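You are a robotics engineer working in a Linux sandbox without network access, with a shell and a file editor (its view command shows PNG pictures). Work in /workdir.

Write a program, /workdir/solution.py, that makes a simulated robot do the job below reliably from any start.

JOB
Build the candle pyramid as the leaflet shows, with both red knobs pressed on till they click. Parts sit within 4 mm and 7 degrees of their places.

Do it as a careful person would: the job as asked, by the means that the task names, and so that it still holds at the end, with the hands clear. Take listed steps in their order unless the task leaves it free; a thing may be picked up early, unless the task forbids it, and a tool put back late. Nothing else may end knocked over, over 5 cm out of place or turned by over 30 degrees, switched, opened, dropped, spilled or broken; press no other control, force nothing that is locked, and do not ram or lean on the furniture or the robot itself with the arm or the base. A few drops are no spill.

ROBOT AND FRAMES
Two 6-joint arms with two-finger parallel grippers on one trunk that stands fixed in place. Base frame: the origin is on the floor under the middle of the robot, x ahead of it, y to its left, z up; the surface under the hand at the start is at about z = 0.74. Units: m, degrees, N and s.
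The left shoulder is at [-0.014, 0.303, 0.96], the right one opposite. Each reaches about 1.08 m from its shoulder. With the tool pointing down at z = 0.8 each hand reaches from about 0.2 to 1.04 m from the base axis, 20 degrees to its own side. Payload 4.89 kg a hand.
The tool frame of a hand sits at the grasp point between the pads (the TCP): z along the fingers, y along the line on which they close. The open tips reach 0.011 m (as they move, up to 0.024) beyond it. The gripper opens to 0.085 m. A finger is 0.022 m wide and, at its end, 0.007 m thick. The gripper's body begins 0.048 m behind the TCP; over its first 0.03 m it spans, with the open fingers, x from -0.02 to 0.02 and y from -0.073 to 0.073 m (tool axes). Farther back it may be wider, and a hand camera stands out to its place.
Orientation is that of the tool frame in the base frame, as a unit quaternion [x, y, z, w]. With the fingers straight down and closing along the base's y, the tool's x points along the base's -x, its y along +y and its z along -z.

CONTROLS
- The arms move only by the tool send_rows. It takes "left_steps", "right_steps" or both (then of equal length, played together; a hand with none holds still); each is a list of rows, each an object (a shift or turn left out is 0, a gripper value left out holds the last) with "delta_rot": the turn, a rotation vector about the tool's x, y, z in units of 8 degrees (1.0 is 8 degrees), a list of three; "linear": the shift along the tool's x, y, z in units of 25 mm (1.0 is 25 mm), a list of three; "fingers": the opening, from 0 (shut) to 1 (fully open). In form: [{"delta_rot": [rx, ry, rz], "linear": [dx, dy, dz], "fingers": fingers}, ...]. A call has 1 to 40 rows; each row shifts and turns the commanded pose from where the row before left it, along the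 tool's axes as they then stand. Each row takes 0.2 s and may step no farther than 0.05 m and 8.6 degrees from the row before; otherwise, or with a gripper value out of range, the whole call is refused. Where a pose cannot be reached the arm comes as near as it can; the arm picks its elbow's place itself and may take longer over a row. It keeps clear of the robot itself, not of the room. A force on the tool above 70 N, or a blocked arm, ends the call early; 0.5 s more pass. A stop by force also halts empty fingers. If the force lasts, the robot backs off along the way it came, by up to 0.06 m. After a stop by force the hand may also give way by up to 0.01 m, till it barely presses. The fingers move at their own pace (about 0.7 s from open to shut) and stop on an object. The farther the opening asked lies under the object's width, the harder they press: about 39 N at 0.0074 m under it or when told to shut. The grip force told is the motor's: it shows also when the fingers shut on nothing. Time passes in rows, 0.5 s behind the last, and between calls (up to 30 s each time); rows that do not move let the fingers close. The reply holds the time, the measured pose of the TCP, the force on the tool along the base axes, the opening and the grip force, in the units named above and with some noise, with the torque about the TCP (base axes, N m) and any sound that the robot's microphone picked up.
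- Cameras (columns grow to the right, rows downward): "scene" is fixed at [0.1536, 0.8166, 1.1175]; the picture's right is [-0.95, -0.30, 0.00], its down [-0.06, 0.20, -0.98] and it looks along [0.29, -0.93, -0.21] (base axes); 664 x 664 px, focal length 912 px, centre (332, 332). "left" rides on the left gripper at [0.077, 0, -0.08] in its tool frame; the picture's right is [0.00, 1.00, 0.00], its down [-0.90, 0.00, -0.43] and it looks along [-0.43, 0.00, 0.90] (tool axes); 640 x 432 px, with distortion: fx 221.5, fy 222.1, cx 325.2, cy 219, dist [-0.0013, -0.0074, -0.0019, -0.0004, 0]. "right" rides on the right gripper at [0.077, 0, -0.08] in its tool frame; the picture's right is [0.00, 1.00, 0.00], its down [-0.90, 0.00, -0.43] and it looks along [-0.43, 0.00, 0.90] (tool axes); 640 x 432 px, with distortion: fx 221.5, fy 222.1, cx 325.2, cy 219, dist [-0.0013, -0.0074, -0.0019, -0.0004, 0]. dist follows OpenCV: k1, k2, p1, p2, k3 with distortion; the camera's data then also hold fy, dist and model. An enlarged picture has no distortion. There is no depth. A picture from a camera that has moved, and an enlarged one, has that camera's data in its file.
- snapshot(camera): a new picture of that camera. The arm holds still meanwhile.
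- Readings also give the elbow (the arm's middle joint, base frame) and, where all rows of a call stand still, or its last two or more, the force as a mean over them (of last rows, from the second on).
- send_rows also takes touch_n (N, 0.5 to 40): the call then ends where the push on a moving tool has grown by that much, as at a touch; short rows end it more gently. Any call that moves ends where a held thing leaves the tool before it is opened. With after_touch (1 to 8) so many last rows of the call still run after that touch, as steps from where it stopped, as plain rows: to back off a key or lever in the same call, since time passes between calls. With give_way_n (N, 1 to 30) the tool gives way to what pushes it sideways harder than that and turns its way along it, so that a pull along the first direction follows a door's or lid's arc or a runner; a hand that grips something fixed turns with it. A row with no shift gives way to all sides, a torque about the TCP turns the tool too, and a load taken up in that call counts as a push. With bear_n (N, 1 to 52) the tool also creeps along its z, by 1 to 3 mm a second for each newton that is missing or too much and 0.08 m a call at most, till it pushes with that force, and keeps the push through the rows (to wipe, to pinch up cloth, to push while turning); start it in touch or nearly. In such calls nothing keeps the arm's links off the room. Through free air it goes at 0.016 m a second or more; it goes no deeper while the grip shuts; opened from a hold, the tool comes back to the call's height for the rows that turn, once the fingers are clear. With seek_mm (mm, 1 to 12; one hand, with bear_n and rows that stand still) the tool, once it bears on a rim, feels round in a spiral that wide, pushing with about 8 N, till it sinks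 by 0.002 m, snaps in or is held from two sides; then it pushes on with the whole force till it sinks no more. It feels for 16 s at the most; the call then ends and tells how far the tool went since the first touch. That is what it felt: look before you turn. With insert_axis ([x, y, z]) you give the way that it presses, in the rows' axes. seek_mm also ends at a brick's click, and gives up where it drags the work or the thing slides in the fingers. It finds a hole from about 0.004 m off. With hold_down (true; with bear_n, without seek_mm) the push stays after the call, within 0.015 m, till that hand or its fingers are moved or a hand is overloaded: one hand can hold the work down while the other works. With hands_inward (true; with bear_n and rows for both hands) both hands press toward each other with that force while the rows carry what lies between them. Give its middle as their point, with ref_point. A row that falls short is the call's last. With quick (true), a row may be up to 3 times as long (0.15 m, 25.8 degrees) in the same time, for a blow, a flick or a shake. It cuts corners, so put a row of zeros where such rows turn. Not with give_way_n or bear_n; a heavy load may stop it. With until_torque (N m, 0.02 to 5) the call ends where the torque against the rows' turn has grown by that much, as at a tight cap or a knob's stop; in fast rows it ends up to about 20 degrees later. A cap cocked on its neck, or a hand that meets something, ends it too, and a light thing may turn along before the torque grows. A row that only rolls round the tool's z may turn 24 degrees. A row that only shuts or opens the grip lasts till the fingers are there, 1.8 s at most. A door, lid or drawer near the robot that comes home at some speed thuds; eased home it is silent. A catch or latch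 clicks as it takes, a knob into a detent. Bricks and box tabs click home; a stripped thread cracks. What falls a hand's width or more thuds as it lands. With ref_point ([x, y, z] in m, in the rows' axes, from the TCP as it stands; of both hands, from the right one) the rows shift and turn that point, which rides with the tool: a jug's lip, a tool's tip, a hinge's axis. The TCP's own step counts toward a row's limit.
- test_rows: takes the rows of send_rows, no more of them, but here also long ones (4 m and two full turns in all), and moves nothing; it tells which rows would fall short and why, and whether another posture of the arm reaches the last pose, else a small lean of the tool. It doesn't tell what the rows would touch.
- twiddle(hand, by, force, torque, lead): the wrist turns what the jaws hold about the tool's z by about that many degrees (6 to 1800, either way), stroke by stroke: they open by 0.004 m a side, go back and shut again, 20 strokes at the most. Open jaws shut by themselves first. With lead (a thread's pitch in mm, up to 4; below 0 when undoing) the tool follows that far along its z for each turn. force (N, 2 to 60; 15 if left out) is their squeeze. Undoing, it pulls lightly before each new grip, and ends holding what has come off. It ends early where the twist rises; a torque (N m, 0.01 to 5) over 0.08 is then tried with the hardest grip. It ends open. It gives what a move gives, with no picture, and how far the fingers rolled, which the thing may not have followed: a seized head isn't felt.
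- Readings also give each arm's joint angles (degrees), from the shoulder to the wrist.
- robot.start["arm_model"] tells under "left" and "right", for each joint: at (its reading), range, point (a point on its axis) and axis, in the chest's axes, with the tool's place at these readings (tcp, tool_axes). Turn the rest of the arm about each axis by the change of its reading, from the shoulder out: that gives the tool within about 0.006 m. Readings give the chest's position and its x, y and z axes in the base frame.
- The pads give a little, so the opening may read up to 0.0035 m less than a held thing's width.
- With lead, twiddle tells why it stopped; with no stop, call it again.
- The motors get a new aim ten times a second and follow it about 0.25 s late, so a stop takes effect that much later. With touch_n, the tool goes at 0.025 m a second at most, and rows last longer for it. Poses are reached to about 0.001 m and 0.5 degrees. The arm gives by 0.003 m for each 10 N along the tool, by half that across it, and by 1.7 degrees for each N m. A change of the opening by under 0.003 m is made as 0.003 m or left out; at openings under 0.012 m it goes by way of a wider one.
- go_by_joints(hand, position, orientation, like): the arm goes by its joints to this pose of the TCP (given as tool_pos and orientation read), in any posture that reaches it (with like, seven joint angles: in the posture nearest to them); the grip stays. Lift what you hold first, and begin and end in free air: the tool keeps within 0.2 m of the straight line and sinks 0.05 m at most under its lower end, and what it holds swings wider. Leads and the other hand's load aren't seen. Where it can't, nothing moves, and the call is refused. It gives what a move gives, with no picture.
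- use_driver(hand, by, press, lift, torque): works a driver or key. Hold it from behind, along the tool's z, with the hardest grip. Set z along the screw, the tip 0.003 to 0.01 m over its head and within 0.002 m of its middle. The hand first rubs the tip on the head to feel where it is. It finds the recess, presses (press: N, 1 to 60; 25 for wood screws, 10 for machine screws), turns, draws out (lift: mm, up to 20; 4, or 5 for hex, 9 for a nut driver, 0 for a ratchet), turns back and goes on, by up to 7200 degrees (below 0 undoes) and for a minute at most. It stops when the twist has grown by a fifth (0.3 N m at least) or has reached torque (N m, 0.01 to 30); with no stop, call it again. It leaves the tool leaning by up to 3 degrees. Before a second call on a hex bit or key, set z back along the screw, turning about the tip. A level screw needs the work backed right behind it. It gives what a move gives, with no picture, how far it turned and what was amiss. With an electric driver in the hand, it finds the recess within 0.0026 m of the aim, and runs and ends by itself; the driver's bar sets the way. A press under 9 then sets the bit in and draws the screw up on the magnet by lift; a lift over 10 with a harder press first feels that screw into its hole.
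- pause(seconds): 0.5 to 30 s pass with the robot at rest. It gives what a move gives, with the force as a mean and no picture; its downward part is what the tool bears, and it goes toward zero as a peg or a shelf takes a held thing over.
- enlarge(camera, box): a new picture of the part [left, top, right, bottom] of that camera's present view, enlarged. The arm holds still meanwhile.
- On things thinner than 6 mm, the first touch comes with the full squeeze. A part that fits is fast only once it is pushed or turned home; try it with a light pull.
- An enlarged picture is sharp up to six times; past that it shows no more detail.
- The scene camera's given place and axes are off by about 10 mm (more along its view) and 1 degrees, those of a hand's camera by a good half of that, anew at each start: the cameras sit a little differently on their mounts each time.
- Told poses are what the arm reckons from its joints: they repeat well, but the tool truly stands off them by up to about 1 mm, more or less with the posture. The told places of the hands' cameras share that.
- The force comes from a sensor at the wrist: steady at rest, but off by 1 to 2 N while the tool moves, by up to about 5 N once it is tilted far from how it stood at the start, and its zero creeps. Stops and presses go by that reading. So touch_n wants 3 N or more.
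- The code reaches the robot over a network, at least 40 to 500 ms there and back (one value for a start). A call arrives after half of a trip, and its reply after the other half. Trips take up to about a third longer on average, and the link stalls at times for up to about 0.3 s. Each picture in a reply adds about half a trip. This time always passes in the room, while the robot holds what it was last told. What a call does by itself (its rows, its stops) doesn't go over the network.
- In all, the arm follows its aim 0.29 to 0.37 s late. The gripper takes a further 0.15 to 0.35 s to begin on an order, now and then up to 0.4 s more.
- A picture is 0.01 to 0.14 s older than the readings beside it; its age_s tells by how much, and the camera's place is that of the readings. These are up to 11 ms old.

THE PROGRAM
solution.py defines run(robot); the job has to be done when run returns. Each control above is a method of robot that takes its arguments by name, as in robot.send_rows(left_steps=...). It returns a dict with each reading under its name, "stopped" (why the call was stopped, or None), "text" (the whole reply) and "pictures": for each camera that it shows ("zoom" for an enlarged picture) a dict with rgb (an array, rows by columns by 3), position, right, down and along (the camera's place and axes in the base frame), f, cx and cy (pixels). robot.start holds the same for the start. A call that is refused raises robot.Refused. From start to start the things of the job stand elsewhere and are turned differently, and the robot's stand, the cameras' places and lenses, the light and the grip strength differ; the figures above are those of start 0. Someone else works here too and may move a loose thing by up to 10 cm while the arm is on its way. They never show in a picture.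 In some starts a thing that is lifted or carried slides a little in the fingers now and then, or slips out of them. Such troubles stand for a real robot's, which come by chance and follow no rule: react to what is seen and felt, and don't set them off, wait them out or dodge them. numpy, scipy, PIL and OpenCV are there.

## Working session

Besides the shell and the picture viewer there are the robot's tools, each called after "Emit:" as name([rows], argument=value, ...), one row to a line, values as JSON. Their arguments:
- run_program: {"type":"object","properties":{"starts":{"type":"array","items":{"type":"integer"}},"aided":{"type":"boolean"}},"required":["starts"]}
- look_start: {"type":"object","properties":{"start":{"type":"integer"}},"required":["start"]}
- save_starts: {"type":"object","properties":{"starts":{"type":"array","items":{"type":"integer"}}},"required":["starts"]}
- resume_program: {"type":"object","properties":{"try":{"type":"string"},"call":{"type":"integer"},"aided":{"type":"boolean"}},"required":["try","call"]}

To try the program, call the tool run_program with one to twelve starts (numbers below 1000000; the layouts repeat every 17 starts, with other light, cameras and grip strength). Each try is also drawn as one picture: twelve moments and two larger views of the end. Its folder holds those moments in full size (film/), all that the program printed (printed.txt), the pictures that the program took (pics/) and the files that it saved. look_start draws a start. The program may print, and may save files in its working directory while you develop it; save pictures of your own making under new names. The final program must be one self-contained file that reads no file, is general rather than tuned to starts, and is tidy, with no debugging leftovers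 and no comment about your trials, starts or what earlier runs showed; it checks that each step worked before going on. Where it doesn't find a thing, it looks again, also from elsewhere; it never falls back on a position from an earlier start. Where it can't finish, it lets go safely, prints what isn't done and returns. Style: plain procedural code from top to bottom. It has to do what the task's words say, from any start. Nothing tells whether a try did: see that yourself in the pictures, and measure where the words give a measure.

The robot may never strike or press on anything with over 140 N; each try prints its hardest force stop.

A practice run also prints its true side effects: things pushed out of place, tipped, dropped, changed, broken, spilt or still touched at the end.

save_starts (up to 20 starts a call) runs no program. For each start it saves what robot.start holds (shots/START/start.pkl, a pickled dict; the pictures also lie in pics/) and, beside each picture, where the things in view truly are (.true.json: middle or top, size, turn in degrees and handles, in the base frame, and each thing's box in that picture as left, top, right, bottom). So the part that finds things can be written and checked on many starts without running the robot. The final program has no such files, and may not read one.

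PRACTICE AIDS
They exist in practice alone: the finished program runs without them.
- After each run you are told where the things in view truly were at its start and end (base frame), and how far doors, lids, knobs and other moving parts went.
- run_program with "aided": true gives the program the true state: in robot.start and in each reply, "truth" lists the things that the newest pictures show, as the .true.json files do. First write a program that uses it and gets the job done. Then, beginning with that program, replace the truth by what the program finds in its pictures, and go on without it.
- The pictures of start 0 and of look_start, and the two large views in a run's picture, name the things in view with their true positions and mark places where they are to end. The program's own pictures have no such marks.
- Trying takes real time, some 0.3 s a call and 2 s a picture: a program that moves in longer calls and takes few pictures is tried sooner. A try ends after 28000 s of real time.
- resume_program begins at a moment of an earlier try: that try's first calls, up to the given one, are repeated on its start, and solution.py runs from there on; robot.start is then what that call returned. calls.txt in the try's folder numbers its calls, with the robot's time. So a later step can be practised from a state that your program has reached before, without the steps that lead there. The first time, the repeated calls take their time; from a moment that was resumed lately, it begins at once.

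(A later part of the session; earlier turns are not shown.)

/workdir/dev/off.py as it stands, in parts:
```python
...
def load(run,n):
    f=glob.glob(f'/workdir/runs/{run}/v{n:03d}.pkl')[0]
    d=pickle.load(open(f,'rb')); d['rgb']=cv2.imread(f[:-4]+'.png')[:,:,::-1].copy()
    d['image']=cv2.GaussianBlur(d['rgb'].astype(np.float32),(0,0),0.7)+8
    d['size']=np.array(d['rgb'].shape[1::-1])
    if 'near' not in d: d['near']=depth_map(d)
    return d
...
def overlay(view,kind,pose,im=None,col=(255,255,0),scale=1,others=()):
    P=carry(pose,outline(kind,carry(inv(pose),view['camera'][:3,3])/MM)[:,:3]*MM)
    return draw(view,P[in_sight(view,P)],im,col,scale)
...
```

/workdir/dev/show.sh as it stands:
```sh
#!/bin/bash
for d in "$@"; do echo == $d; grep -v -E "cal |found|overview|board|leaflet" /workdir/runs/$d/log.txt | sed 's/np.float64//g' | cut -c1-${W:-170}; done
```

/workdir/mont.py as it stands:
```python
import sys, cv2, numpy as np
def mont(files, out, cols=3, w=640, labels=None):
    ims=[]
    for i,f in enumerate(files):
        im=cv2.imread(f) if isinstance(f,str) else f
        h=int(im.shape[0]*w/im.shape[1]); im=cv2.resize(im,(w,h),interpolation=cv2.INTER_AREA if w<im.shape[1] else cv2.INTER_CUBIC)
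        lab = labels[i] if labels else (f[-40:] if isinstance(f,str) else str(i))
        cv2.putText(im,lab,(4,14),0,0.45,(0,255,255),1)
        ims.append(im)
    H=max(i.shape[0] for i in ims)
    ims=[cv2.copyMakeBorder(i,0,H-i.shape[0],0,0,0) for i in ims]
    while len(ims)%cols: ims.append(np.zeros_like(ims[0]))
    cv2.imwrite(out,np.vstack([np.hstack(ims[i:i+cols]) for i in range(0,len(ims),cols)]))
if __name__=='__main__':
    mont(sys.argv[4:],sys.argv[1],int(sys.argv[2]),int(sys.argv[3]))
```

Emit:
run_program(starts=[13,0])

```text
start 13: the program ran to its end; ended at 253 s after 157 calls; force stops 0; side effects: none; picture: runs/015_start13/film.png
truly, at the start (base frame, m): pyramid base middle [0.483, -0.324, 0.751], turned 46.0 degrees; thin candle middle [0.427, -0.048, 0.778], turned -85.0 degrees; thin candle middle [0.433, -0.117, 0.778], turned -85.0 degrees; thin candle middle [0.483, -0.043, 0.778], turned -85.0 degrees; thin candle middle [0.489, -0.113, 0.778], turned -85.0 degrees; turned pillar middle [0.538, -0.014, 0.814], turned -85.0 degrees; turned pillar middle [0.547, -0.133, 0.814], turned -85.0 degrees; wooden tree middle [0.37, -0.052, 0.778], turned -85.0 degrees; wooden snowman middle [0.376, -0.122, 0.777], turned -85.0 degrees; thin spindle middle [0.542, -0.073, 0.817], turned -85.0 degrees; white turntable middle [0.435, -0.535, 0.767], turned -90.0 degrees; green beam middle [0.352, -0.575, 0.764], turned -90.0 degrees; vane wheel middle [0.523, -0.652, 0.778], turned -90.0 degrees; round knob middle [0.415, -0.658, 0.768], turned -15.0 degrees; round knob middle [0.356, -0.711, 0.768], turned 115.0 degrees; green t-shirt middle [0.729, -0.04, 0.775], its own corners (two of the hem, then the upper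 outer ends) [[0.631, -0.061, 0.742], [0.721, -0.075, 0.741], [0.8, -0.11, 0.741], [0.694, 0.058, 0.741]], the middle of its top edge [0.826, -0.001, 0.748], 22% lying open
truly, at the end (base frame, m): pyramid base middle [0.483, -0.324, 0.751], turned 46.0 degrees; thin candle middle [0.427, -0.048, 0.778], turned -85.0 degrees; thin candle middle [0.433, -0.117, 0.778], turned -85.0 degrees; thin candle middle [0.483, -0.043, 0.778], turned -85.0 degrees; thin candle middle [0.489, -0.113, 0.778], turned -85.0 degrees; turned pillar middle [0.538, -0.014, 0.814], turned -85.0 degrees; turned pillar middle [0.547, -0.133, 0.814], turned -85.0 degrees; wooden tree middle [0.37, -0.052, 0.778], turned -85.0 degrees; wooden snowman middle [0.506, -0.348, 0.791], turned -82.0 degrees; thin spindle middle [0.542, -0.073, 0.817], turned -85.0 degrees; white turntable middle [0.483, -0.324, 0.771], turned -135.0 degrees; green beam middle [0.352, -0.575, 0.764], turned -90.0 degrees; vane wheel middle [0.523, -0.652, 0.778], turned -90.0 degrees; round knob middle [0.415, -0.658, 0.768], turned -15.0 degrees; round knob middle [0.356, -0.711, 0.768], turned 115.0 degrees; small peg board middle [0.458, -0.08, 0.749], turned -85.0 degrees
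the tree is not where it was

start 0: the program ran to its end; ended at 554 s after 434 calls; force stops 0; side effects: pyramid pillar0 on the floor; picture: runs/015_start0/film.png
truly, at the start (base frame, m): pyramid base middle [0.518, -0.315, 0.751], turned 41.0 degrees; thin candle middle [0.442, -0.045, 0.778], turned -90.0 degrees; thin candle middle [0.442, -0.115, 0.778], turned -90.0 degrees; thin candle middle [0.498, -0.045, 0.778], turned -90.0 degrees; thin candle middle [0.498, -0.115, 0.778], turned -90.0 degrees; turned pillar middle [0.555, -0.02, 0.814], turned -90.0 degrees; turned pillar middle [0.555, -0.14, 0.814], turned -90.0 degrees; wooden tree middle [0.302, -0.012, 0.752], turned 87.0 degrees; wooden snowman middle [0.652, -0.155, 0.751], turned 86.0 degrees; thin spindle middle [0.555, -0.08, 0.817], turned -90.0 degrees; white turntable middle [0.435, -0.535, 0.767], turned -90.0 degrees; green beam middle [0.352, -0.575, 0.764], turned -90.0 degrees; vane wheel middle [0.531, -0.691, 0.778], turned 93.0 degrees; round knob middle [0.395, -0.618, 0.768], turned 126.0 degrees; round knob middle [0.345, -0.697, 0.768], turned -114.0 degrees; green t-shirt middle [0.729, -0.04, 0.775], its own corners (two of the hem, then the upper outer ends) [[0.631, -0.061, 0.742], [0.721, -0.075, 0.741], [0.8, -0.11, 0.741], [0.694, 0.058, 0.741]], the middle of its top edge [0.826, -0.001, 0.748], 22% lying open
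truly, at the end (base frame, m): pyramid base middle [0.518, -0.315, 0.751], turned 41.0 degrees; thin candle middle [0.513, -0.387, 0.781], turned 131.0 degrees; thin candle middle [0.59, -0.32, 0.781], turned -109.0 degrees; thin candle middle [0.524, -0.242, 0.781], turned 161.0 degrees; thin candle middle [0.447, -0.309, 0.781], turned 123.0 degrees; turned pillar middle [0.558, -0.02, 0.814], turned -86.0 degrees; turned pillar middle [0.465, -0.361, 0.816], turned -124.0 degrees; wooden tree middle [0.497, -0.29, 0.791], turned -170.0 degrees; wooden snowman middle [0.54, -0.34, 0.791], turned -140.0 degrees; thin spindle middle [0.555, -0.08, 0.817], turned -90.0 degrees; white turntable middle [0.518, -0.315, 0.771], turned -140.0 degrees; green beam middle [0.352, -0.575, 0.764], turned -90.0 degrees; vane wheel middle [0.531, -0.691, 0.778], turned 93.0 degrees; round knob middle [0.395, -0.618, 0.768], turned 126.0 degrees; round knob middle [0.345, -0.697, 0.768], turned -114.0 degrees; small peg board middle [0.47, -0.08, 0.749], turned -90.0 degrees
the pillar slipped out of the fingers
```

```bash
cd /workdir/dev; ./show.sh 015_start13 015_start0; tail -2 ../runs/015_start0/calls.txt
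```

```text
== 015_start13
[29|19] mount right [-3.03 -5.35  4.02] [-0.04  0.17 -0.38] [ 0.48 -0.32  0.76] 46.02 0.67
[76|48] mount left [ 2.28 -2.23  5.38] [-0.11 -0.03  0.51] [ 0.48 -0.32  0.76] 46.2 1.21
[93|60] turntable (0, 0, -8) right slant 0.0 firm 11.0 cost 0.31 
[118|69]   inspect turntable [21, 22] share 0.87 moved [-0.34  0.09 -0.48] at [ 0.44 -0.53  0.75] tilt 0.34
[118|69] turntable (0, 0, -8) right slant 0.0 firm 11.0 cost 0.01 
[129|75]   shut 20.4 [0.2 0.1 0.3] [0.15 0.   0.36]
[140|84]   base [23, 24] share 0.97 moved [-0.71  0.23  0.88] -0.14 0.04
[143|87]   grip loose 25 share 0.84 shift [-0.18 -0.01  0.32] foot [-0.12  0.19  0.31] turn [0.03 0.08 7.9 ]
[143|87]   grip tight 25 share 0.45 shift [0.2  0.01 0.03] foot [ 0.2  -0.3   0.03] turn [ 0.   -0.32 -0.14]
[154|93]   lower [-0.28 -0.08  0.03] [ 0.1 -0.4  0.6] True
[163|101]   inspect turntable [26, 27] share 0.78 moved [-0.62  0.08  0.11] at [ 0.48 -0.32  0.75] tilt 0.16
[163|101]   seated turntable [ 0.37 -0.5  -7.89] 0.01
[163|101] snowman (0, 33, 12) right slant 0.0 firm 10.0 cost 0.34 
[175|108]   inspect snowman [28, 29] share 0.63 moved [0.09 1.   0.19] at [ 0.38 -0.12  0.75] tilt 0.31
[175|108] snowman (0, 33, 12) right slant 0.0 firm 10.0 cost 0.33 
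[191|116]   shut 24.8 [0.4 0.2 0.5] [0.9  0.34 0.39]
[203|125]   inspect turntable [30, 31] share 0.73 moved [ 0.07 -0.1   0.07] at [ 0.48 -0.32  0.75] tilt 0.11
[206|128]   grip loose 32 share 0.32 shift [0.03 0.54 1.31] foot [0.53 0.21 1.31] turn [-0.3  -1.02 -0.  ]
[206|128]   grip tight 32 share 0.31 shift [0.13 0.61 0.48] foot [0.29 0.42 0.48] turn [-0.33  0.28 -0.  ]
[217|134]   lower [ 0.76 -0.59  5.24] [ 0.2 -0.2  1.1] True
[218|136]   grip loose 33 share 0.38 shift [-0.19  0.57  1.27] foot [0.24 0.38 1.28] turn [-0.35 -0.71 -0.  ]
[218|136]   grip tight 33 share 0.35 shift [0.12 0.62 0.5 ] foot [0.28 0.43 0.5 ] turn [-0.36  0.26 -0.  ]
[229|142]   lower [ 1.39 -0.46 -0.06] [0.1 0.  1.3] True
[240|150]   inspect snowman [34, 35] share 0.63 moved [-0.29 -0.95  0.16] at [ 0.51 -0.35  0.76] tilt 0.23
[240|150]   seated snowman [ 1.15 33.07  4.35] 0.18
[240|150] tree (0, -33, 12) right slant -45.0 firm 6.76 cost 2.42 
[253|157]   inspect tree [36, 37] share 0.12 moved [ -4.1    7.98 -17.95] at [ 0.37 -0.07  0.76] tilt 67.03
[253|157] TROUBLE the tree is not where it was
[253|157] real 236.34
== 015_start0
[26|22] mount right [-3.05 -8.11 -3.13] [-0.14 -0.26  0.27] [ 0.52 -0.31  0.76] 40.72 0.9
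[63|51] mount left [3.46 5.3  2.84] [-0.06 -0.17  0.1 ] [ 0.52 -0.31  0.76] 40.87 0.59
[74|63] turntable (0, 0, -8) right slant 0.0 firm 11.0 cost 0.31 
[96|72]   inspect turntable [22, 23] share 0.69 moved [-0.61  0.37  0.71] at [ 0.44 -0.53  0.75] tilt 0.33
[96|72] turntable (0, 0, -8) right slant 0.0 firm 11.0 cost 0.01 
[107|80]   shut 20.4 [-0.5  0.4  0.9] [ 0.32 -0.39 -0.05]
[115|89]   base [24, 25] share 0.95 moved [-0.89  0.29  0.28] -0.04 0.01
[117|92]   grip loose 26 share 0.87 shift [-0.62  0.02 -4.36] foot [-0.27  0.62 -4.36] turn [0.01 0.08 7.1 ]
[117|92]   grip tight 26 share 0.14 shift [ 0.08 -0.    0.24] foot [ 0.02 -0.05  0.24] turn [-0.01  0.06 -0.42]
[126|98]   lower [ 0.09 -0.52  5.21] [ 0.2 -0.4  0.1] True
[132|106]   inspect turntable [27, 28] share 0.82 moved [-0.27 -0.35  0.3 ] at [ 0.52 -0.31  0.75] tilt 0.07
[132|106]   seated turntable [ 0.44  0.09 -7.7 ] 0.16
[132|106] snowman (0, 33, 12) right slant -52.5 firm 7.12 cost 2.91 
[142|113]   inspect snowman [29, 30] share 0.74 moved [-2.18 -1.74 -0.71] at [ 0.63 -0.15  0.76] tilt 98.76
[142|113] snowman (0, 33, 12) right slant 60.0 firm 6.75 cost 3.31 
[158|121]   shut 24.0 [ 0.4  3.8 -1.1] [-0.15 -0.79 -0.61]
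[171|130]   inspect turntable [31, 32] share 0.87 moved [ 0.36 -0.62 -0.09] at [ 0.52 -0.32  0.75] tilt 0.05
[173|133]   grip loose 33 share 0.77 shift [-0.16 -0.02 -0.12] foot [-0.16  0.32 -0.12] turn [0.07 0.65 0.  ]
[173|133]   grip tight 33 share 0.74 shift [-0.04 -0.03 -0.09] foot [-0.07  0.12 -0.09] turn [0.06 0.34 0.  ]
[182|139]   lower [ 0.73 -0.32  0.41] [-0.5  3.6  0.3] True
[189|147]   inspect snowman [34, 35] share 0.62 moved [ 0.08 -0.45  0.34] at [ 0.54 -0.34  0.76] tilt 0.05
[189|147]   seated snowman [ 0.83 34.18  4.57] -0.01
[189|147] tree (0, -33, 12) right slant 97.5 firm 8.35 cost 1.01 relay
[198|154]   inspect tree [36, 37] share 0.9 moved [ 2.38 -1.96  0.48] at [ 0.33 -0.01  0.76] tilt 99.37
[198|154] tree (0, -33, 12) right slant 97.5 firm 8.35 cost 0.79 relay
[210|162]   shut 25.7 [ 0.3 -0.6  0.3] [-0.17 -0.37  0.23]
[218|166]   grip loose 38 share 0.97 shift [-0.18  0.04 -0.13] foot [-0.15  0.02 -0.12] turn [-0.19 -0.11 -0.  ]
[218|166]   grip tight 38 share 0.97 shift [-0.1   0.04 -0.07] foot [-0.08  0.01 -0.08] turn [-0.19 -0.05  0.  ]
[226|172]   lower [-0.05 -0.4  -0.02] [-0.2 -0.2  0.2] True
[229|174] tree (0, -33, 12) right slant -52.5 firm 6.57 cost 2.64 
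[240|181]   inspect tree [39, 40] share 0.62 moved [1.26 9.79 0.18] at [ 0.38 -0.4   0.76] tilt 99.43
[240|181] tree (0, -33, 12) right slant -52.5 firm 6.6 cost 2.25 
[251|189]   shut 25.2 [ 0.3  4.7 -0.9] [-0.41  0.22  0.43]
[261|198]   inspect turntable [41, 42] share 0.76 moved [-0.92  0.45 -0.49] at [ 0.52 -0.31  0.75] tilt 0.15
[263|201]   grip loose 43 share 0.91 shift [ 0.38 -0.02  0.09] foot [ 0.5  -0.12  0.09] turn [ 0.69 -0.35  0.  ]
[263|201]   grip tight 43 share 0.91 shift [ 0.1  -0.06  0.06] foot [0.18 0.02 0.06] turn [ 0.6 -0.1  0. ]
[272|207]   lower [0.44 0.26 2.2 ] [ 1.5 -3.1  2.2] True
[279|215]   inspect tree [44, 45] share 0.76 moved [0.31 0.18 0.19] at [ 0.5  -0.29  0.76] tilt 0.13
[279|215]   seated tree [  0.1  -33.1    3.82] -0.89
[279|215] candle (51, 51, -10) right slant 0.0 firm 11.0 cost 0.16 
[288|222]   inspect candle [46, 47] share 0.92 moved [-0.16  0.55 -0.4 ] at [ 0.44 -0.04  0.75] tilt 0.11
[288|222] candle (51, 51, -10) right slant 0.0 firm 11.0 cost 0.01 
[300|230]   shut 13.9 [ 0.3 -0.6  0.5] [ 0.15 -0.66  0.12]
[311|239]   base [48, 49] share 0.75 moved [0.12 0.18 0.38] -0.11 0.01
[313|242]   grip loose 50 share 0.82 shift [ 0.74 -0.    0.24] foot [ 0.09 -0.1   0.24] turn [0.17 0.95 0.  ]
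[313|242]   grip tight 50 share 0.78 shift [0.08 0.02 0.18] foot [-0.02 -0.18  0.18] turn [ 0.13 -0.06  0.  ]
[318|246]   lower [-0.14 -0.33  6.43] [ 0.1 -2.1 -1.4] True
[322|247]   press 20 [ 0.01 -0.66 -2.07] [-3.  -1.4 13. ] False , 1.0]]
[331|255]   inspect candle [51, 52] share 0.83 moved [ 0.18 -0.08 -0.9 ] at [ 0.51 -0.39  0.75] tilt 0.48
[331|255]   seated candle [ 50.92  51.18 -10.9 ] -0.0
[331|255] candle (-51, 51, -10) right slant 0.0 firm 11.0 cost 0.0 
[340|262]   inspect candle [53, 54] share 0.91 moved [-0.35  0.76 -0.16] at [ 0.44 -0.11  0.75] tilt 0.07
[340|262] candle (-51, 51, -10) right slant 0.0 firm 11.0 cost 0.01 
[352|270]   shut 13.7 [ 0.4 -0.9  0.9] [ 0.36 -0.13  0.35]
[360|279]   base [55, 56] share 0.68 moved [-0.1   0.05 -0.24] -0.1 0.04
[362|282]   grip loose 57 share 0.83 shift [0.13 0.01 0.64] foot [-0.27  0.05  0.64] turn [-0.32  0.02 -0.  ]
[362|282]   grip tight 57 share 0.83 shift [0.17 0.01 0.58] foot [-0.27  0.04  0.58] turn [-0.32  0.06  0.  ]
[367|285]   lower [ 0.2  -0.17 -0.37] [-0.4 -1.   5.4] False
[376|293]   inspect candle [58, 59] share 0.88 moved [ 0.05 -0.17 -1.25] at [ 0.59 -0.32  0.75] tilt 0.12
[376|293]   seated candle [-50.92  51.16 -11.25] -0.0
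[376|293] candle (-51, -51, -10) right slant 0.0 firm 11.0 cost 0.19 
[386|300]   inspect candle [60, 61] share 0.9 moved [-0.18  0.55 -0.03] at [ 0.5  -0.04  0.75] tilt 0.03
[386|300] candle (-51, -51, -10) right slant 0.0 firm 11.0 cost 0.03 
[399|308]   shut 13.7 [ 0.2 -0.9  0.7] [1.14 0.04 0.07]
[410|317]   base [62, 63] share 0.64 moved [-0.1  -0.77  0.06] 0.16 0.04
[411|320]   grip loose 64 share 0.82 shift [-0.24  0.04 -1.19] foot [ 0.36  0.56 -1.19] turn [-0.08  0.53  0.  ]
[411|320]   grip tight 64 share 0.83 shift [-0.35  0.04 -1.04] foot [ 0.37  0.54 -1.03] turn [-0.06  0.37  0.  ]
[421|326]   lower [ 0.14  0.19 -1.2 ] [ 0.5 -0.7  0.9] True
[429|334]   inspect candle [65, 66] share 0.78 moved [-0.1   0.14 -1.05] at [ 0.52 -0.24  0.75] tilt 0.27
[429|334]   seated candle [-51.02 -51.17 -11.05] -0.0
[429|334] candle (51, -51, -10) right slant 0.0 firm 11.0 cost 0.22 
[439|341]   inspect candle [67, 68] share 0.89 moved [-0.38  0.54 -0.2 ] at [ 0.5  -0.11  0.75] tilt 0.08
[439|341] candle (51, -51, -10) right slant 0.0 firm 11.0 cost 0.03 
[450|348]   shut 13.9 [ 0.1 -0.9  0.9] [ 0.27  0.01 -0.44]
[459|357]   base [69, 70] share 0.85 moved [ 0.23  0.47 -0.06] 0.09 0.01
[461|360]   grip loose 71 share 0.81 shift [0.87 0.01 0.15] foot [-0.22 -0.44  0.16] turn [0.07 0.49 0.  ]
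[461|360]   grip tight 71 share 0.75 shift [ 0.13 -0.01  0.16] foot [-0.23 -0.47  0.17] turn [ 0.11 -0.5  -0.  ]
[469|366]   lower [-0.05 -0.07  7.55] [ 1.4 -1.2 -0.4] True
[473|367]   press 20 [ 0.11 -0.02 -1.45] [-3.6 -1.  17.3] False , 1.0]]
[482|375]   inspect candle [72, 73] share 0.84 moved [ 0.2   0.23 -1.16] at [ 0.45 -0.31  0.75] tilt 0.03
[482|375]   seated candle [ 50.7  -51.04 -11.16] -0.0
[482|375] pillar (70, 0, -10) right slant 0.0 firm 11.0 cost 0.01 
[489|382]   inspect pillar [74, 75] share 0.89 moved [-0.53 -0.88  0.67] at [ 0.55 -0.14  0.75] tilt 0.13
[489|382] pillar (70, 0, -10) right slant 0.0 firm 11.0 cost 0.0 
[501|390]   shut 17.3 [ 0.3 -0.9  0.9] [-0.67  0.42  0.88]
[511|399]   base [76, 77] share 0.72 moved [-0.07  0.12 -0.08] 0.12 0.01
[513|402]   grip loose 78 share 0.93 shift [ 0.75  0.04 -0.61] foot [-1.11 -0.44 -0.62] turn [-0.25 -0.23 -0.  ]
[513|402]   grip tight 78 share 0.9 shift [ 0.08  0.   -0.08] foot [-1.04 -0.31 -0.08] turn [-0.26 -0.53 -0.  ]
[522|408]   lower [-0.77 -0.12  0.33] [ 0.5 -1.2  1.2] True
[530|416]   inspect pillar [79, 80] share 0.85 moved [-0.62 -0.2   0.56] at [ 0.46 -0.36  0.75] tilt 0.08
[530|416]   seated pillar [70.6  -0.26 -9.44] 0.0
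[530|416] pillar (-70, 0, -10) right slant 0.0 firm 11.0 cost 0.02 
[537|423]   inspect pillar [81, 82] share 0.85 moved [-1.06 -0.21  0.05] at [ 0.55 -0.02  0.75] tilt 0.06
[537|423] pillar (-70, 0, -10) right slant 0.0 firm 11.0 cost 0.02 
[550|431]   shut 17.3 [-0.1 -0.9  0.4] [ 0.37 -0.72 -0.37]
[554|434]    astray [   4.87 -201.97 -125.46] 61]
right joints allow a turn about the tool's z of: [40.0, -300.0]
chest position: [-0.0, 0.0002, 0.9598]
chest axes: [[1.0, 0.0002, 0.0], [-0.0002, 1.0, -0.0001], [0.0, 0.0001, 1.0]]
heard: thud
stopped in row 6 (right hand): the held thing left the tool; the commanded pose is now the measured one
[554|434]    lost stopped in row 6 (right hand): the held thing left the tool; the commanded pose is now the measured one 0.0
[554|434] TROUBLE the pillar slipped out of the fingers
[554|434] real 608.49
433 552.0 s test_rows
434 553.9 s send_rows
```

View /workdir/runs/015_start0/film.png

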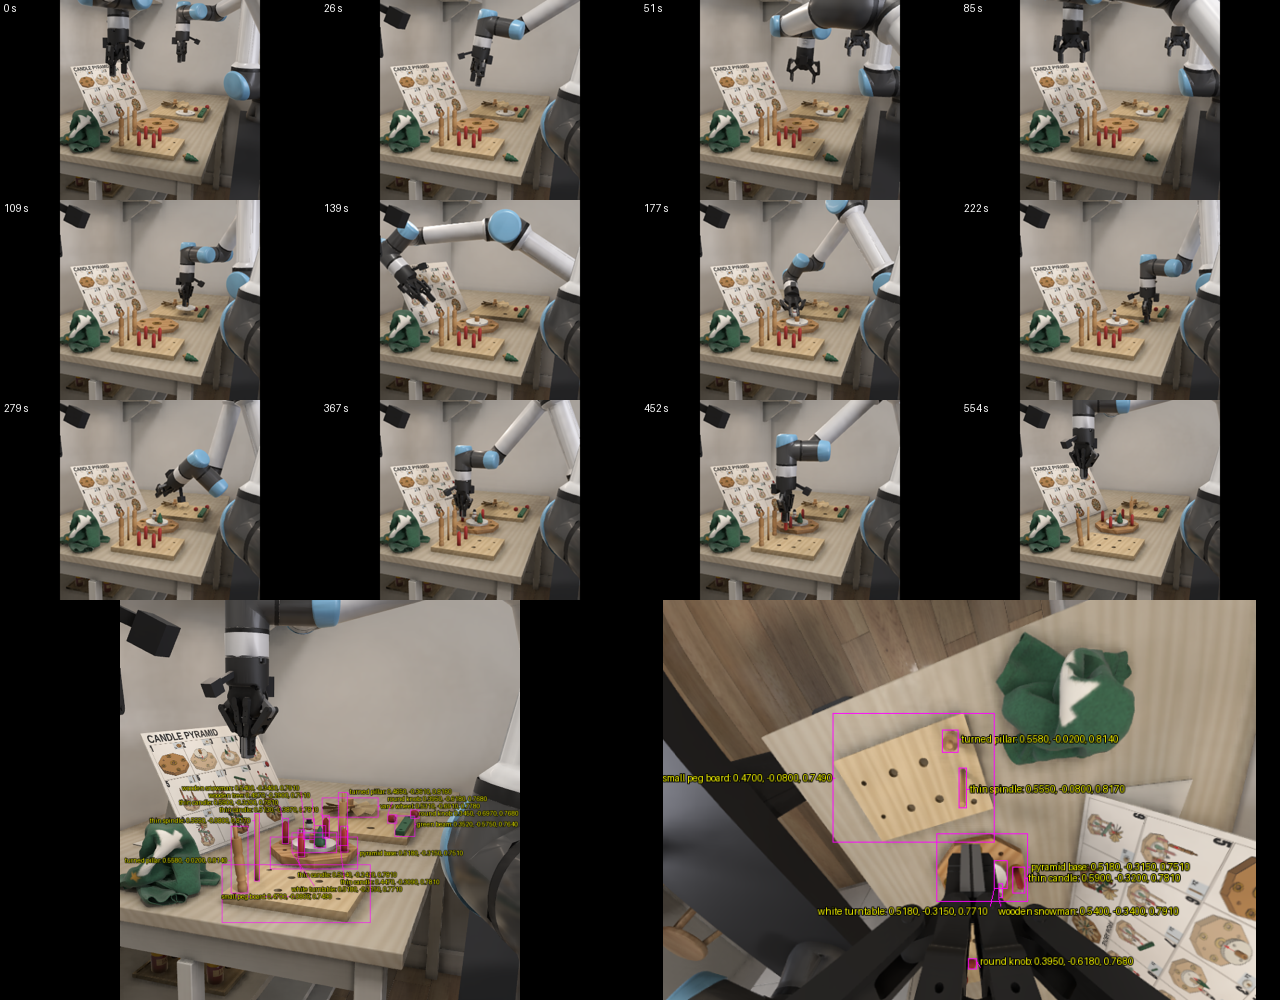

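```bash
cd /workdir/dev; cat > ov.py <<'E'
from off import *
# usage: ov.py run n[:kind] ...  overlay of the looked-at thing (prior cyan; pose at the following view magenta)
run=sys.argv[1]; ims=[]
for a in sys.argv[2:]:
    if '_start' in a: run=a; continue
    n=int(a); v=load(run,n); th=v['thing']; im=v['rgb'][:,:,::-1].copy()
    if th: im=overlay(v,th['kind'],th['pose'],im)
    ims.append((im,f'{run[-7:]} {n} {th and th["kind"]}'))
mont([i for i,_ in ims],'/workdir/v/m.png',min(4,len(ims)),480,[l for _,l in ims])
E
python3 ov.py 015_start13 28 29 32 33 34 36 37 015_start0 26 27 39 40 78; grep found ../runs/015_start13/log.txt | tail -3
```

```text
[93|60]   found pillar 0.67 [ 0.55 -0.14  0.81] 0
[93|60]   found tree 0.5 [ 0.37 -0.05  0.77] 99
[93|60]   found snowman 0.44 [ 0.37 -0.12  0.78] 0
```

View /workdir/v/m.png

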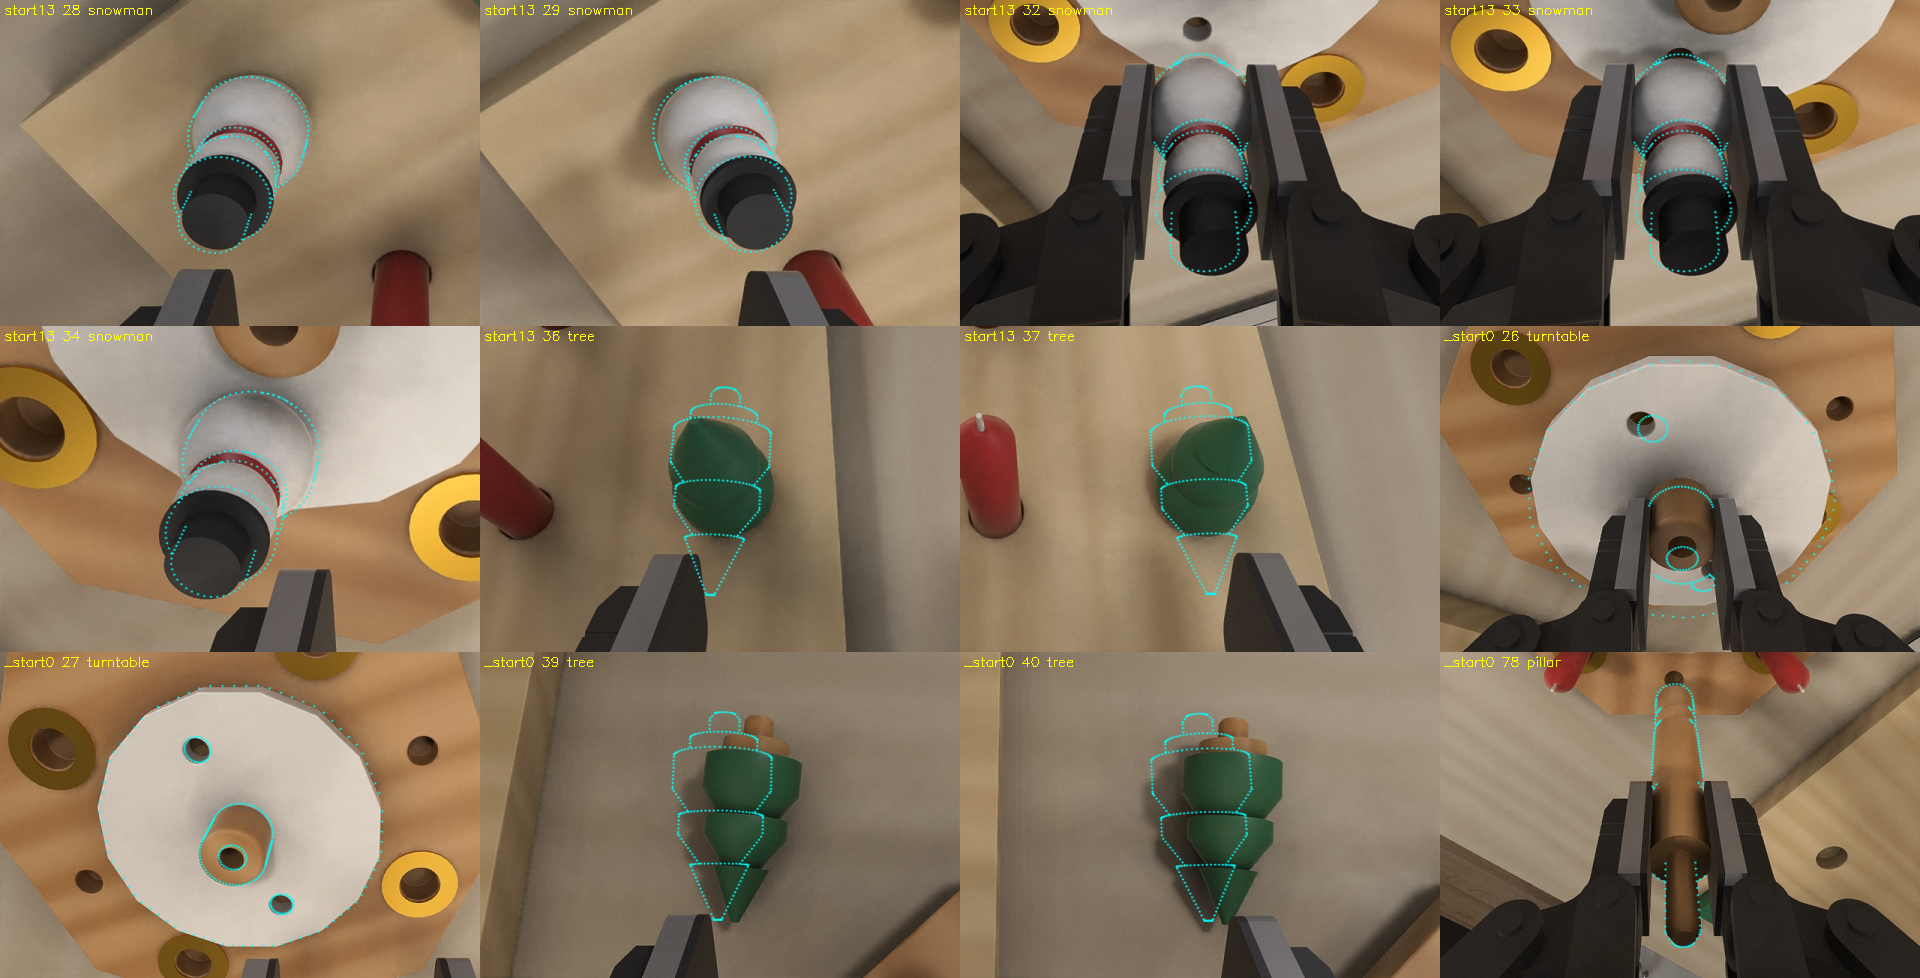

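```bash
cd /workdir/dev; ls; wc -l [a-k]_*.py dev.py; cat a_head.py b_shapes.py
```

```text
a_head.py
b_shapes.py
build.sh
c_arm.py
d_see.py
dev.py
e_find.py
ex4.py
ex5.py
f_plan.py
g_start.py
h_work.py
i_hands.py
o1.txt
o2.txt
off.py
old
ov.py
resume.sh
show.sh
sub.py
t10.py
t11.py
t12.py
t13.py
t14.py
t15.py
t16.py
t17.py
t18.py
t19.py
t20.py
t21.py
t5.py
t6.py
t7.py
t8.py
t9.py
  103 a_head.py
  173 b_shapes.py
  142 c_arm.py
  159 d_see.py
  268 e_find.py
  192 f_plan.py
   81 g_start.py
   90 h_work.py
  195 i_hands.py
   38 dev.py
 1441 total
"""Build the candle pyramid: turntable, figures, candles, pillars, spindle, beam, knobs, vane wheel.

Poses are 4 x 4 matrices in the base frame, in metres; shapes are given in millimetres. A part's
frame lies in the middle of its lower end, with z along its axis.
"""
import functools
import itertools

import cv2
import numpy as np
from scipy import ndimage
from scipy.optimize import least_squares
from scipy.spatial import cKDTree
from scipy.spatial.distance import cdist
from scipy.spatial.transform import Rotation

MM = 0.001
X, Y, Z = np.eye(3)
HANDS = ('left', 'right')
SIDE = {'left': -1, 'right': 1}
TABLE, BOARD, BASE = 0.740, 0.758, 0.760
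RED, GREEN, ORANGE, WHITE, BLACK, PALE, BRASS, BARE = range(8)

command, reading, shoulder, lens, mount, table_colour, world = {}, {}, {}, {}, {}, {}, {}
parts, failed = [], []


class Trouble(Exception):
    """A step did not work out."""


# ---------------------------------------------------------------- geometry

def unit(v):
    v = np.asarray(v, float)
    return v / np.maximum(np.linalg.norm(v, axis=-1, keepdims=True), 1e-12)


def turn(axis, degrees):
    x, y, z = unit(axis)
    cross, a = np.array([[0, -z, y], [z, 0, -x], [-y, x, 0]]), np.radians(degrees)
    return np.eye(3) + np.sin(a) * cross + (1 - np.cos(a)) * cross @ cross


def frame(position=(0, 0, 0), axes=np.eye(3)):
    pose = np.eye(4)
    pose[:3, :3], pose[:3, 3] = axes, position
    return pose


def shifted(pose, shift):
    return frame(pose[:3, 3] + shift, pose[:3, :3])


def nudged(pose, step):
    return pose @ frame(step[:3], Rotation.from_rotvec(step[3:]).as_matrix())


def inv(pose):
    return frame(-pose[:3, :3].T @ pose[:3, 3], pose[:3, :3].T)


def carry(pose, points):
    return np.asarray(points, float) @ pose[:3, :3].T + pose[:3, 3]


def heading(v):
    return np.degrees(np.arctan2(v[1], v[0]))


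def toward(degrees):
    return np.array([np.cos(np.radians(degrees)), np.sin(np.radians(degrees)), 0])


def wrap(angle, period=360):
    return (angle + period / 2) % period - period / 2


def angle_between(a, b):
    return np.degrees(np.arccos(np.clip(unit(a) @ unit(b), -1, 1)))


def raised(pose, height):
    return shifted(pose, height * Z)


def spun(pose, degrees):
    return pose @ frame(axes=turn(Z, degrees))


def tilt(pose):
    return angle_between(pose[:3, 2], Z)


def apart(a, b):
    """Distance between two poses, seen from above."""
    return np.linalg.norm((a - b)[:2, 3])


def pointing(yaw, lean=0.0, roll=0.0):
    """Tool axes with the fingers down, leaning toward the heading yaw; the camera is behind them at roll 0."""
    return turn(Z, yaw) @ np.diag([-1.0, 1, -1]) @ turn(Y, -lean) @ turn(Z, roll)


# ---------------------------------------------------------------- shapes

def circle(x, y, z, radius, n=32):
    """Points and tangents of a level circle."""
    a = np.arange(n) * 2 * np.pi / n
    ring = np.column_stack([np.cos(a), np.sin(a), 0 * a])
    return np.hstack([[x, y, z] + radius * ring, ring[:, [1, 0, 2]] * [-1, 1, 0]])


def lines(corners, n=10, closed=True):
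    """Points and tangents along the lines from corner to corner."""
    corners, t = np.asarray(corners, float), (np.arange(n)[:, None] + 0.5) / n
    ends = zip(corners if closed else corners[:-1], np.roll(corners, -1, 0))
    return np.vstack([np.hstack([a + (b - a) * t, np.tile(unit(b - a), (n, 1))]) for a, b in ends])


def rectangle(half_x, half_y, z):
    return [(half_x, half_y, z), (-half_x, half_y, z), (-half_x, -half_y, z), (half_x, -half_y, z)]


def regular(n, radius, z, first=0.0):
    return [radius * toward(first + 360 * k / n) + z * Z for k in range(n)]


def grid(*ranges, step=2.0):
    axes = [np.linspace(a, b, int(np.ceil((b - a) / step)) + 1) for a, b in ranges]
    return np.stack(np.meshgrid(*axes), -1).reshape(-1, len(axes))


def box_skin(half_x, half_y, low, high, step=2.0):
    points = grid((-half_x, half_x), (-half_y, half_y), (low, high), step=step)
    return points[(abs(points[:, 0]) == half_x) | (abs(points[:, 1]) == half_y) | np.isin(points[:, 2], (low, high))]


def turned_skin(profile, step=2.0):
    corners = np.array([(0, profile[0][1]), *profile, (0, profile[-1][1])], float)
    rings = [np.linspace(a, b, int(np.linalg.norm(b - a) / step) + 2)[1:] for a, b in zip(corners, corners[1:])]
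    return np.vstack([circle(0, 0, z, r, int(2 * np.pi * r / step) + 1)[:, :3] for r, z in np.vstack(rings)])


def turned_outline(profile, eye, creases=()):
    """Points and tangents of the outline that a turned shape shows to the eye, and of the creases at these heights."""
    profile = np.array([(0, profile[0][1]), *profile, (0, profile[-1][1])], float)
    along = unit(np.diff(profile, axis=0))
    normals, bearing, far = along[:, ::-1] * [1, -1], np.arctan2(eye[1], eye[0]), np.hypot(eye[0], eye[1])
    spacing = max(1.0, (profile[-1, 1] - profile[0, 1]) / 70)
    curves = []
    for i, (nr, nz) in enumerate(normals):
        (r, z), end = profile[i], profile[i + 1]
        grazing = (nr * r - nz * (eye[2] - z)) / max(nr * far, 1e-9)
        n = int(np.linalg.norm(end - profile[i]) / spacing)
        if abs(grazing) < 1 and n:
            line = profile[i] + (end - profile[i]) * (np.arange(n)[:, None] + 0.5) / n
            for a in bearing + np.arccos(grazing) * np.array([1, -1]):
                plane = np.array([[np.cos(a), np.sin(a), 0], Z])
                curves.append(np.hstack([line @ plane, np.tile(along[i] @ plane, (n, 1))]))
        if i:
            ring = circle(0, 0, z, r, int(np.clip(6 * r / spacing, 32, 64)))
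            below, above = ((ring[:, :2] @ eye[:2] / r - r) * m[0] + (eye[2] - z) * m[1] > 0 for m in normals[i - 1:i + 1])
            bulges = normals[i - 1] @ along[i] < 0
            curves.append(ring[(below != above) & bulges | (below | above) & (z in creases)])
    return unhidden(np.vstack(curves), profile, eye)


def unhidden(curves, profile, eye):
    """Those points of the curves that the turned shape does not hide from the eye."""
    profile = np.array(profile, float)
    ray = curves[:, None, :3] + unit(eye - curves[:, :3])[:, None] * np.geomspace(0.7, 120, 40)[:, None]
    radius = np.interp(ray[..., 2], profile[:, 1] + 1e-4 * np.arange(len(profile)), profile[:, 0], left=0, right=0)
    return curves[~(np.hypot(ray[..., 0], ray[..., 1]) < radius - 0.1).any(1)]


def facing(curves, eye):
    """Tells where the outer side of an anticlockwise level curve faces the eye."""
    return (np.cross(curves[:, 3:], Z) * (eye - curves[:, :3])).sum(1) > 0


CUPS = [(51, 51), (-51, 51), (-51, -51), (51, -51)]
POSTS = [(70, 0), (-70, 0)]
NICHES = [(0, 33), (0, -33)]
PEG = [(3, 0), (4, 1.3), (4, 7)]
PROFILE = {
    'tree': PEG + [(9, 7), (9, 12), (13, 12), (13, 21), (8, 28), (11, 28), (11, 33), (5, 41), (7.5, 41), (1, 55)],
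    'snowman': PEG + [(9, 7), (10, 10), (12.5, 14), (12.5, 22), (10.5, 26.3), (7.5, 29), (8.5, 30.5), (7.3, 32),
                      (8.5, 34.5), (9, 37.7), (8.1, 40.8), (6.2, 43.6), (9, 43.6), (9, 45.5), (6, 45.5), (6, 53)],
    'candle': [(5.8, 0), (7, 2.2), (7, 57), (2, 63), (0.65, 63), (0.65, 69)],
    'pillar': [(3.7, 0), (4.85, 1.8), (4.85, 10), (9, 10), (9, 21), (7.5, 25.6), (9, 31.5), (7.5, 37.5), (9, 43), (9, 75),
               (7.5, 80), (9, 85), (9, 110), (4, 110), (4, 130), (2.7, 132)],
    'spindle': [(3, 0), (4, 1.5), (4, 138.5), (3, 140)],
    'turntable': [(8.6, 0), (10, 2), (10, 11), (50.5, 11), (50.5, 19), (11, 19), (11, 38), (10, 39)],
    'knob': [(8, 0), (11, 4), (12, 9), (11, 14), (9, 18), (3, 21)],
    'wheel': [(14, 0), (14, 20), (9, 22), (9, 38.7), (7.7, 40)]}
CREASES = {'tree': (12,), 'snowman': (29, 32)}
VANE = [(15, -2.8, 8.4), (77, -12.5, 1.9), (82, 0, 10.6), (77, 12.5, 19.3), (15, 2.8, 12.6)]
PLATE = {'small board': (85, 115), 'large board': (135, 140)}
LEAFLET = np.array([(0, 210, 2), (0, -210, 2), (155, -210, 282), (155, 210, 282)])


def outline(kind, eye):
    """Points (mm) and tangents of the edges that a thing shows to an eye at this place in its frame."""
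    if kind == 'base':
        rings = [(x, y, 1.4, 14.9, 7.6) for x, y in CUPS] + [(0, 0, 2.2, 21.9, 10.7)]
        outer, inner = (np.vstack([circle(*ring[:3], ring[k]) for ring in rings]) for k in (3, 4))
        return np.vstack([outer[~facing(outer, eye)], inner[facing(inner, eye)], lines(regular(8, 99.55, 0, 22.5), 14),
                          *[circle(x, y, 0, 5.15) for x, y in POSTS]])
    if kind in PLATE:
        return lines(rectangle(*PLATE[kind], 0), 40)
    if kind == 'leaflet':
        return lines(LEAFLET, 40)
    if kind == 'beam':
        top, low = lines(rectangle(85, 12, 12), 24), lines(rectangle(85, 12, 0), 24)
        return np.vstack([top[~facing(top, eye)], low[facing(low, eye)], *[circle(x, 0, 12, 4.8) for x in (-70, 0, 70)]])
    if kind == 'turntable':
        hub = PROFILE[kind][5:]
        top, low = (lines(regular(16, 51, z, 11.25), 5) for z in (19, 11))
        disc = np.vstack([top[~facing(top, eye)], low[facing(low, eye)], *[circle(x, y, 19, 4.4) for x, y in NICHES]])
        return np.vstack([turned_outline(hub, eye, (19,)), circle(0, 0, 39, 4.5), unhidden(disc, hub, eye)])
    curves = turned_outline(PROFILE[kind], eye, CREASES.get(kind, ()))
    if kind == 'wheel':
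        vanes = np.vstack([lines(np.array(VANE) @ turn(Z, 36 * k).T, 4, closed=False) for k in range(10)])
        return np.vstack([curves[curves[:, 2] > 15], unhidden(vanes, PROFILE[kind], eye)])
    return curves


def make_skin(kind):
    """Points (m) all over a thing's surface."""
    if kind == 'base':
        points = grid((-92, 92), (-92, 92), (1, 1), step=2.5)
        rim = [lines(regular(8, 99.55, z, 22.5), 32)[:, :3] for z in (0, -4, -8, -12, -16)]
        return np.vstack([points[abs(points[:, :2]).sum(1) < 130], *rim]) * MM
    if kind in PLATE:
        points = box_skin(*PLATE[kind], -18, 0, 2.5)
        return points[points[:, 2] > -18] * MM
    if kind == 'leaflet':
        return (LEAFLET[1] + grid((0, 1), (0, 1), step=0.015) @ (LEAFLET[[0, 2]] - LEAFLET[1])) * MM
    if kind == 'beam':
        return box_skin(85, 12, 0, 12) * MM
    points = turned_skin(PROFILE[kind])
    if kind == 'wheel':
        vane = np.vstack([np.linspace(VANE[0], VANE[1], 20) * (1 - t) + np.linspace(VANE[4], VANE[3], 20) * t
                          for t in np.linspace(0, 1, 7)] + [VANE])
        points = np.vstack([points] + [vane @ turn(Z, 36 * k).T for k in range(10)])
    return points * MM


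SKIN = {kind: make_skin(kind) for kind in [*PROFILE, *PLATE, 'beam', 'base', 'leaflet']}
CAMERA = frame([0.077, 0, -0.0796], np.column_stack([Y, unit([-0.9028, 0, -0.43]), unit([-0.43, 0, 0.9028])]))
BULK = MM * np.array([(0, 0, 0, 30), (0, 45, -50, 20), (0, -45, -50, 20), (0, 0, -100, 45), (0, 0, -170, 42),
                      (82, 0, -102, 25), (-44, 0, -105, 25)])


def finger_reach(width):
    """How far the finger tips stand beyond the TCP at this opening."""
    return np.interp(width, [0.008, 0.026, 0.038, 0.060, 0.085], [0.024, 0.0232, 0.022, 0.018, 0.011])


@functools.lru_cache(maxsize=64)
def hand_balls(width):
    """The gripper as balls (x, y, z, radius) in the tool frame."""
    half, tip = width / 2 / MM, finger_reach(width) / MM
    finger = [(x, half + y, tip - 0.5, 0.5) for x in (-10.5, 0, 10.5) for y in (0.5, 6.5)]
    finger += [(x, half + 3.5, tip - z, 3.5) for x in (-7.5, -2.5, 2.5, 7.5) for z in (3.5, 8, 13, 20, 27, 34)]
    finger += [(x, half + 9.5, tip - z, 4) for x in (-4, 4) for z in (10.5, 17, 24, 31, 38)]
    for x, t in itertools.product((-10, 10), np.linspace(0, 1, 5)):
        finger += [(x, half + 8 + t * (6 - half), tip - 45 - t * (tip + 36), 8),
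                   (x, half + 23 + t * (37 - 0.8 * half), tip - 53 - t * (35 + 0.3 * half), 9)]
    finger += [(x, y, -z, 15) for x in (-4, 4) for y, z in ((9, 63), (28, 82), (12, 88))]
    finger += [(x, y, -53.5, 6) for x in (-15, 15) for y in (0, 8, 16)]
    body = [(0, 0, -z, 40) for z in (128, 150, 175, 200)] + [(*(24 * toward(a))[:2], -116, 15) for a in range(0, 360, 45)]
    body += [(82, 0, -102, 21), (52, 0, -116, 12), (-44, 0, -96, 21), (-44, 0, -114, 21)]
    return np.vstack([finger, np.multiply(finger, [1, -1, 1, 1]), body]) * MM
```

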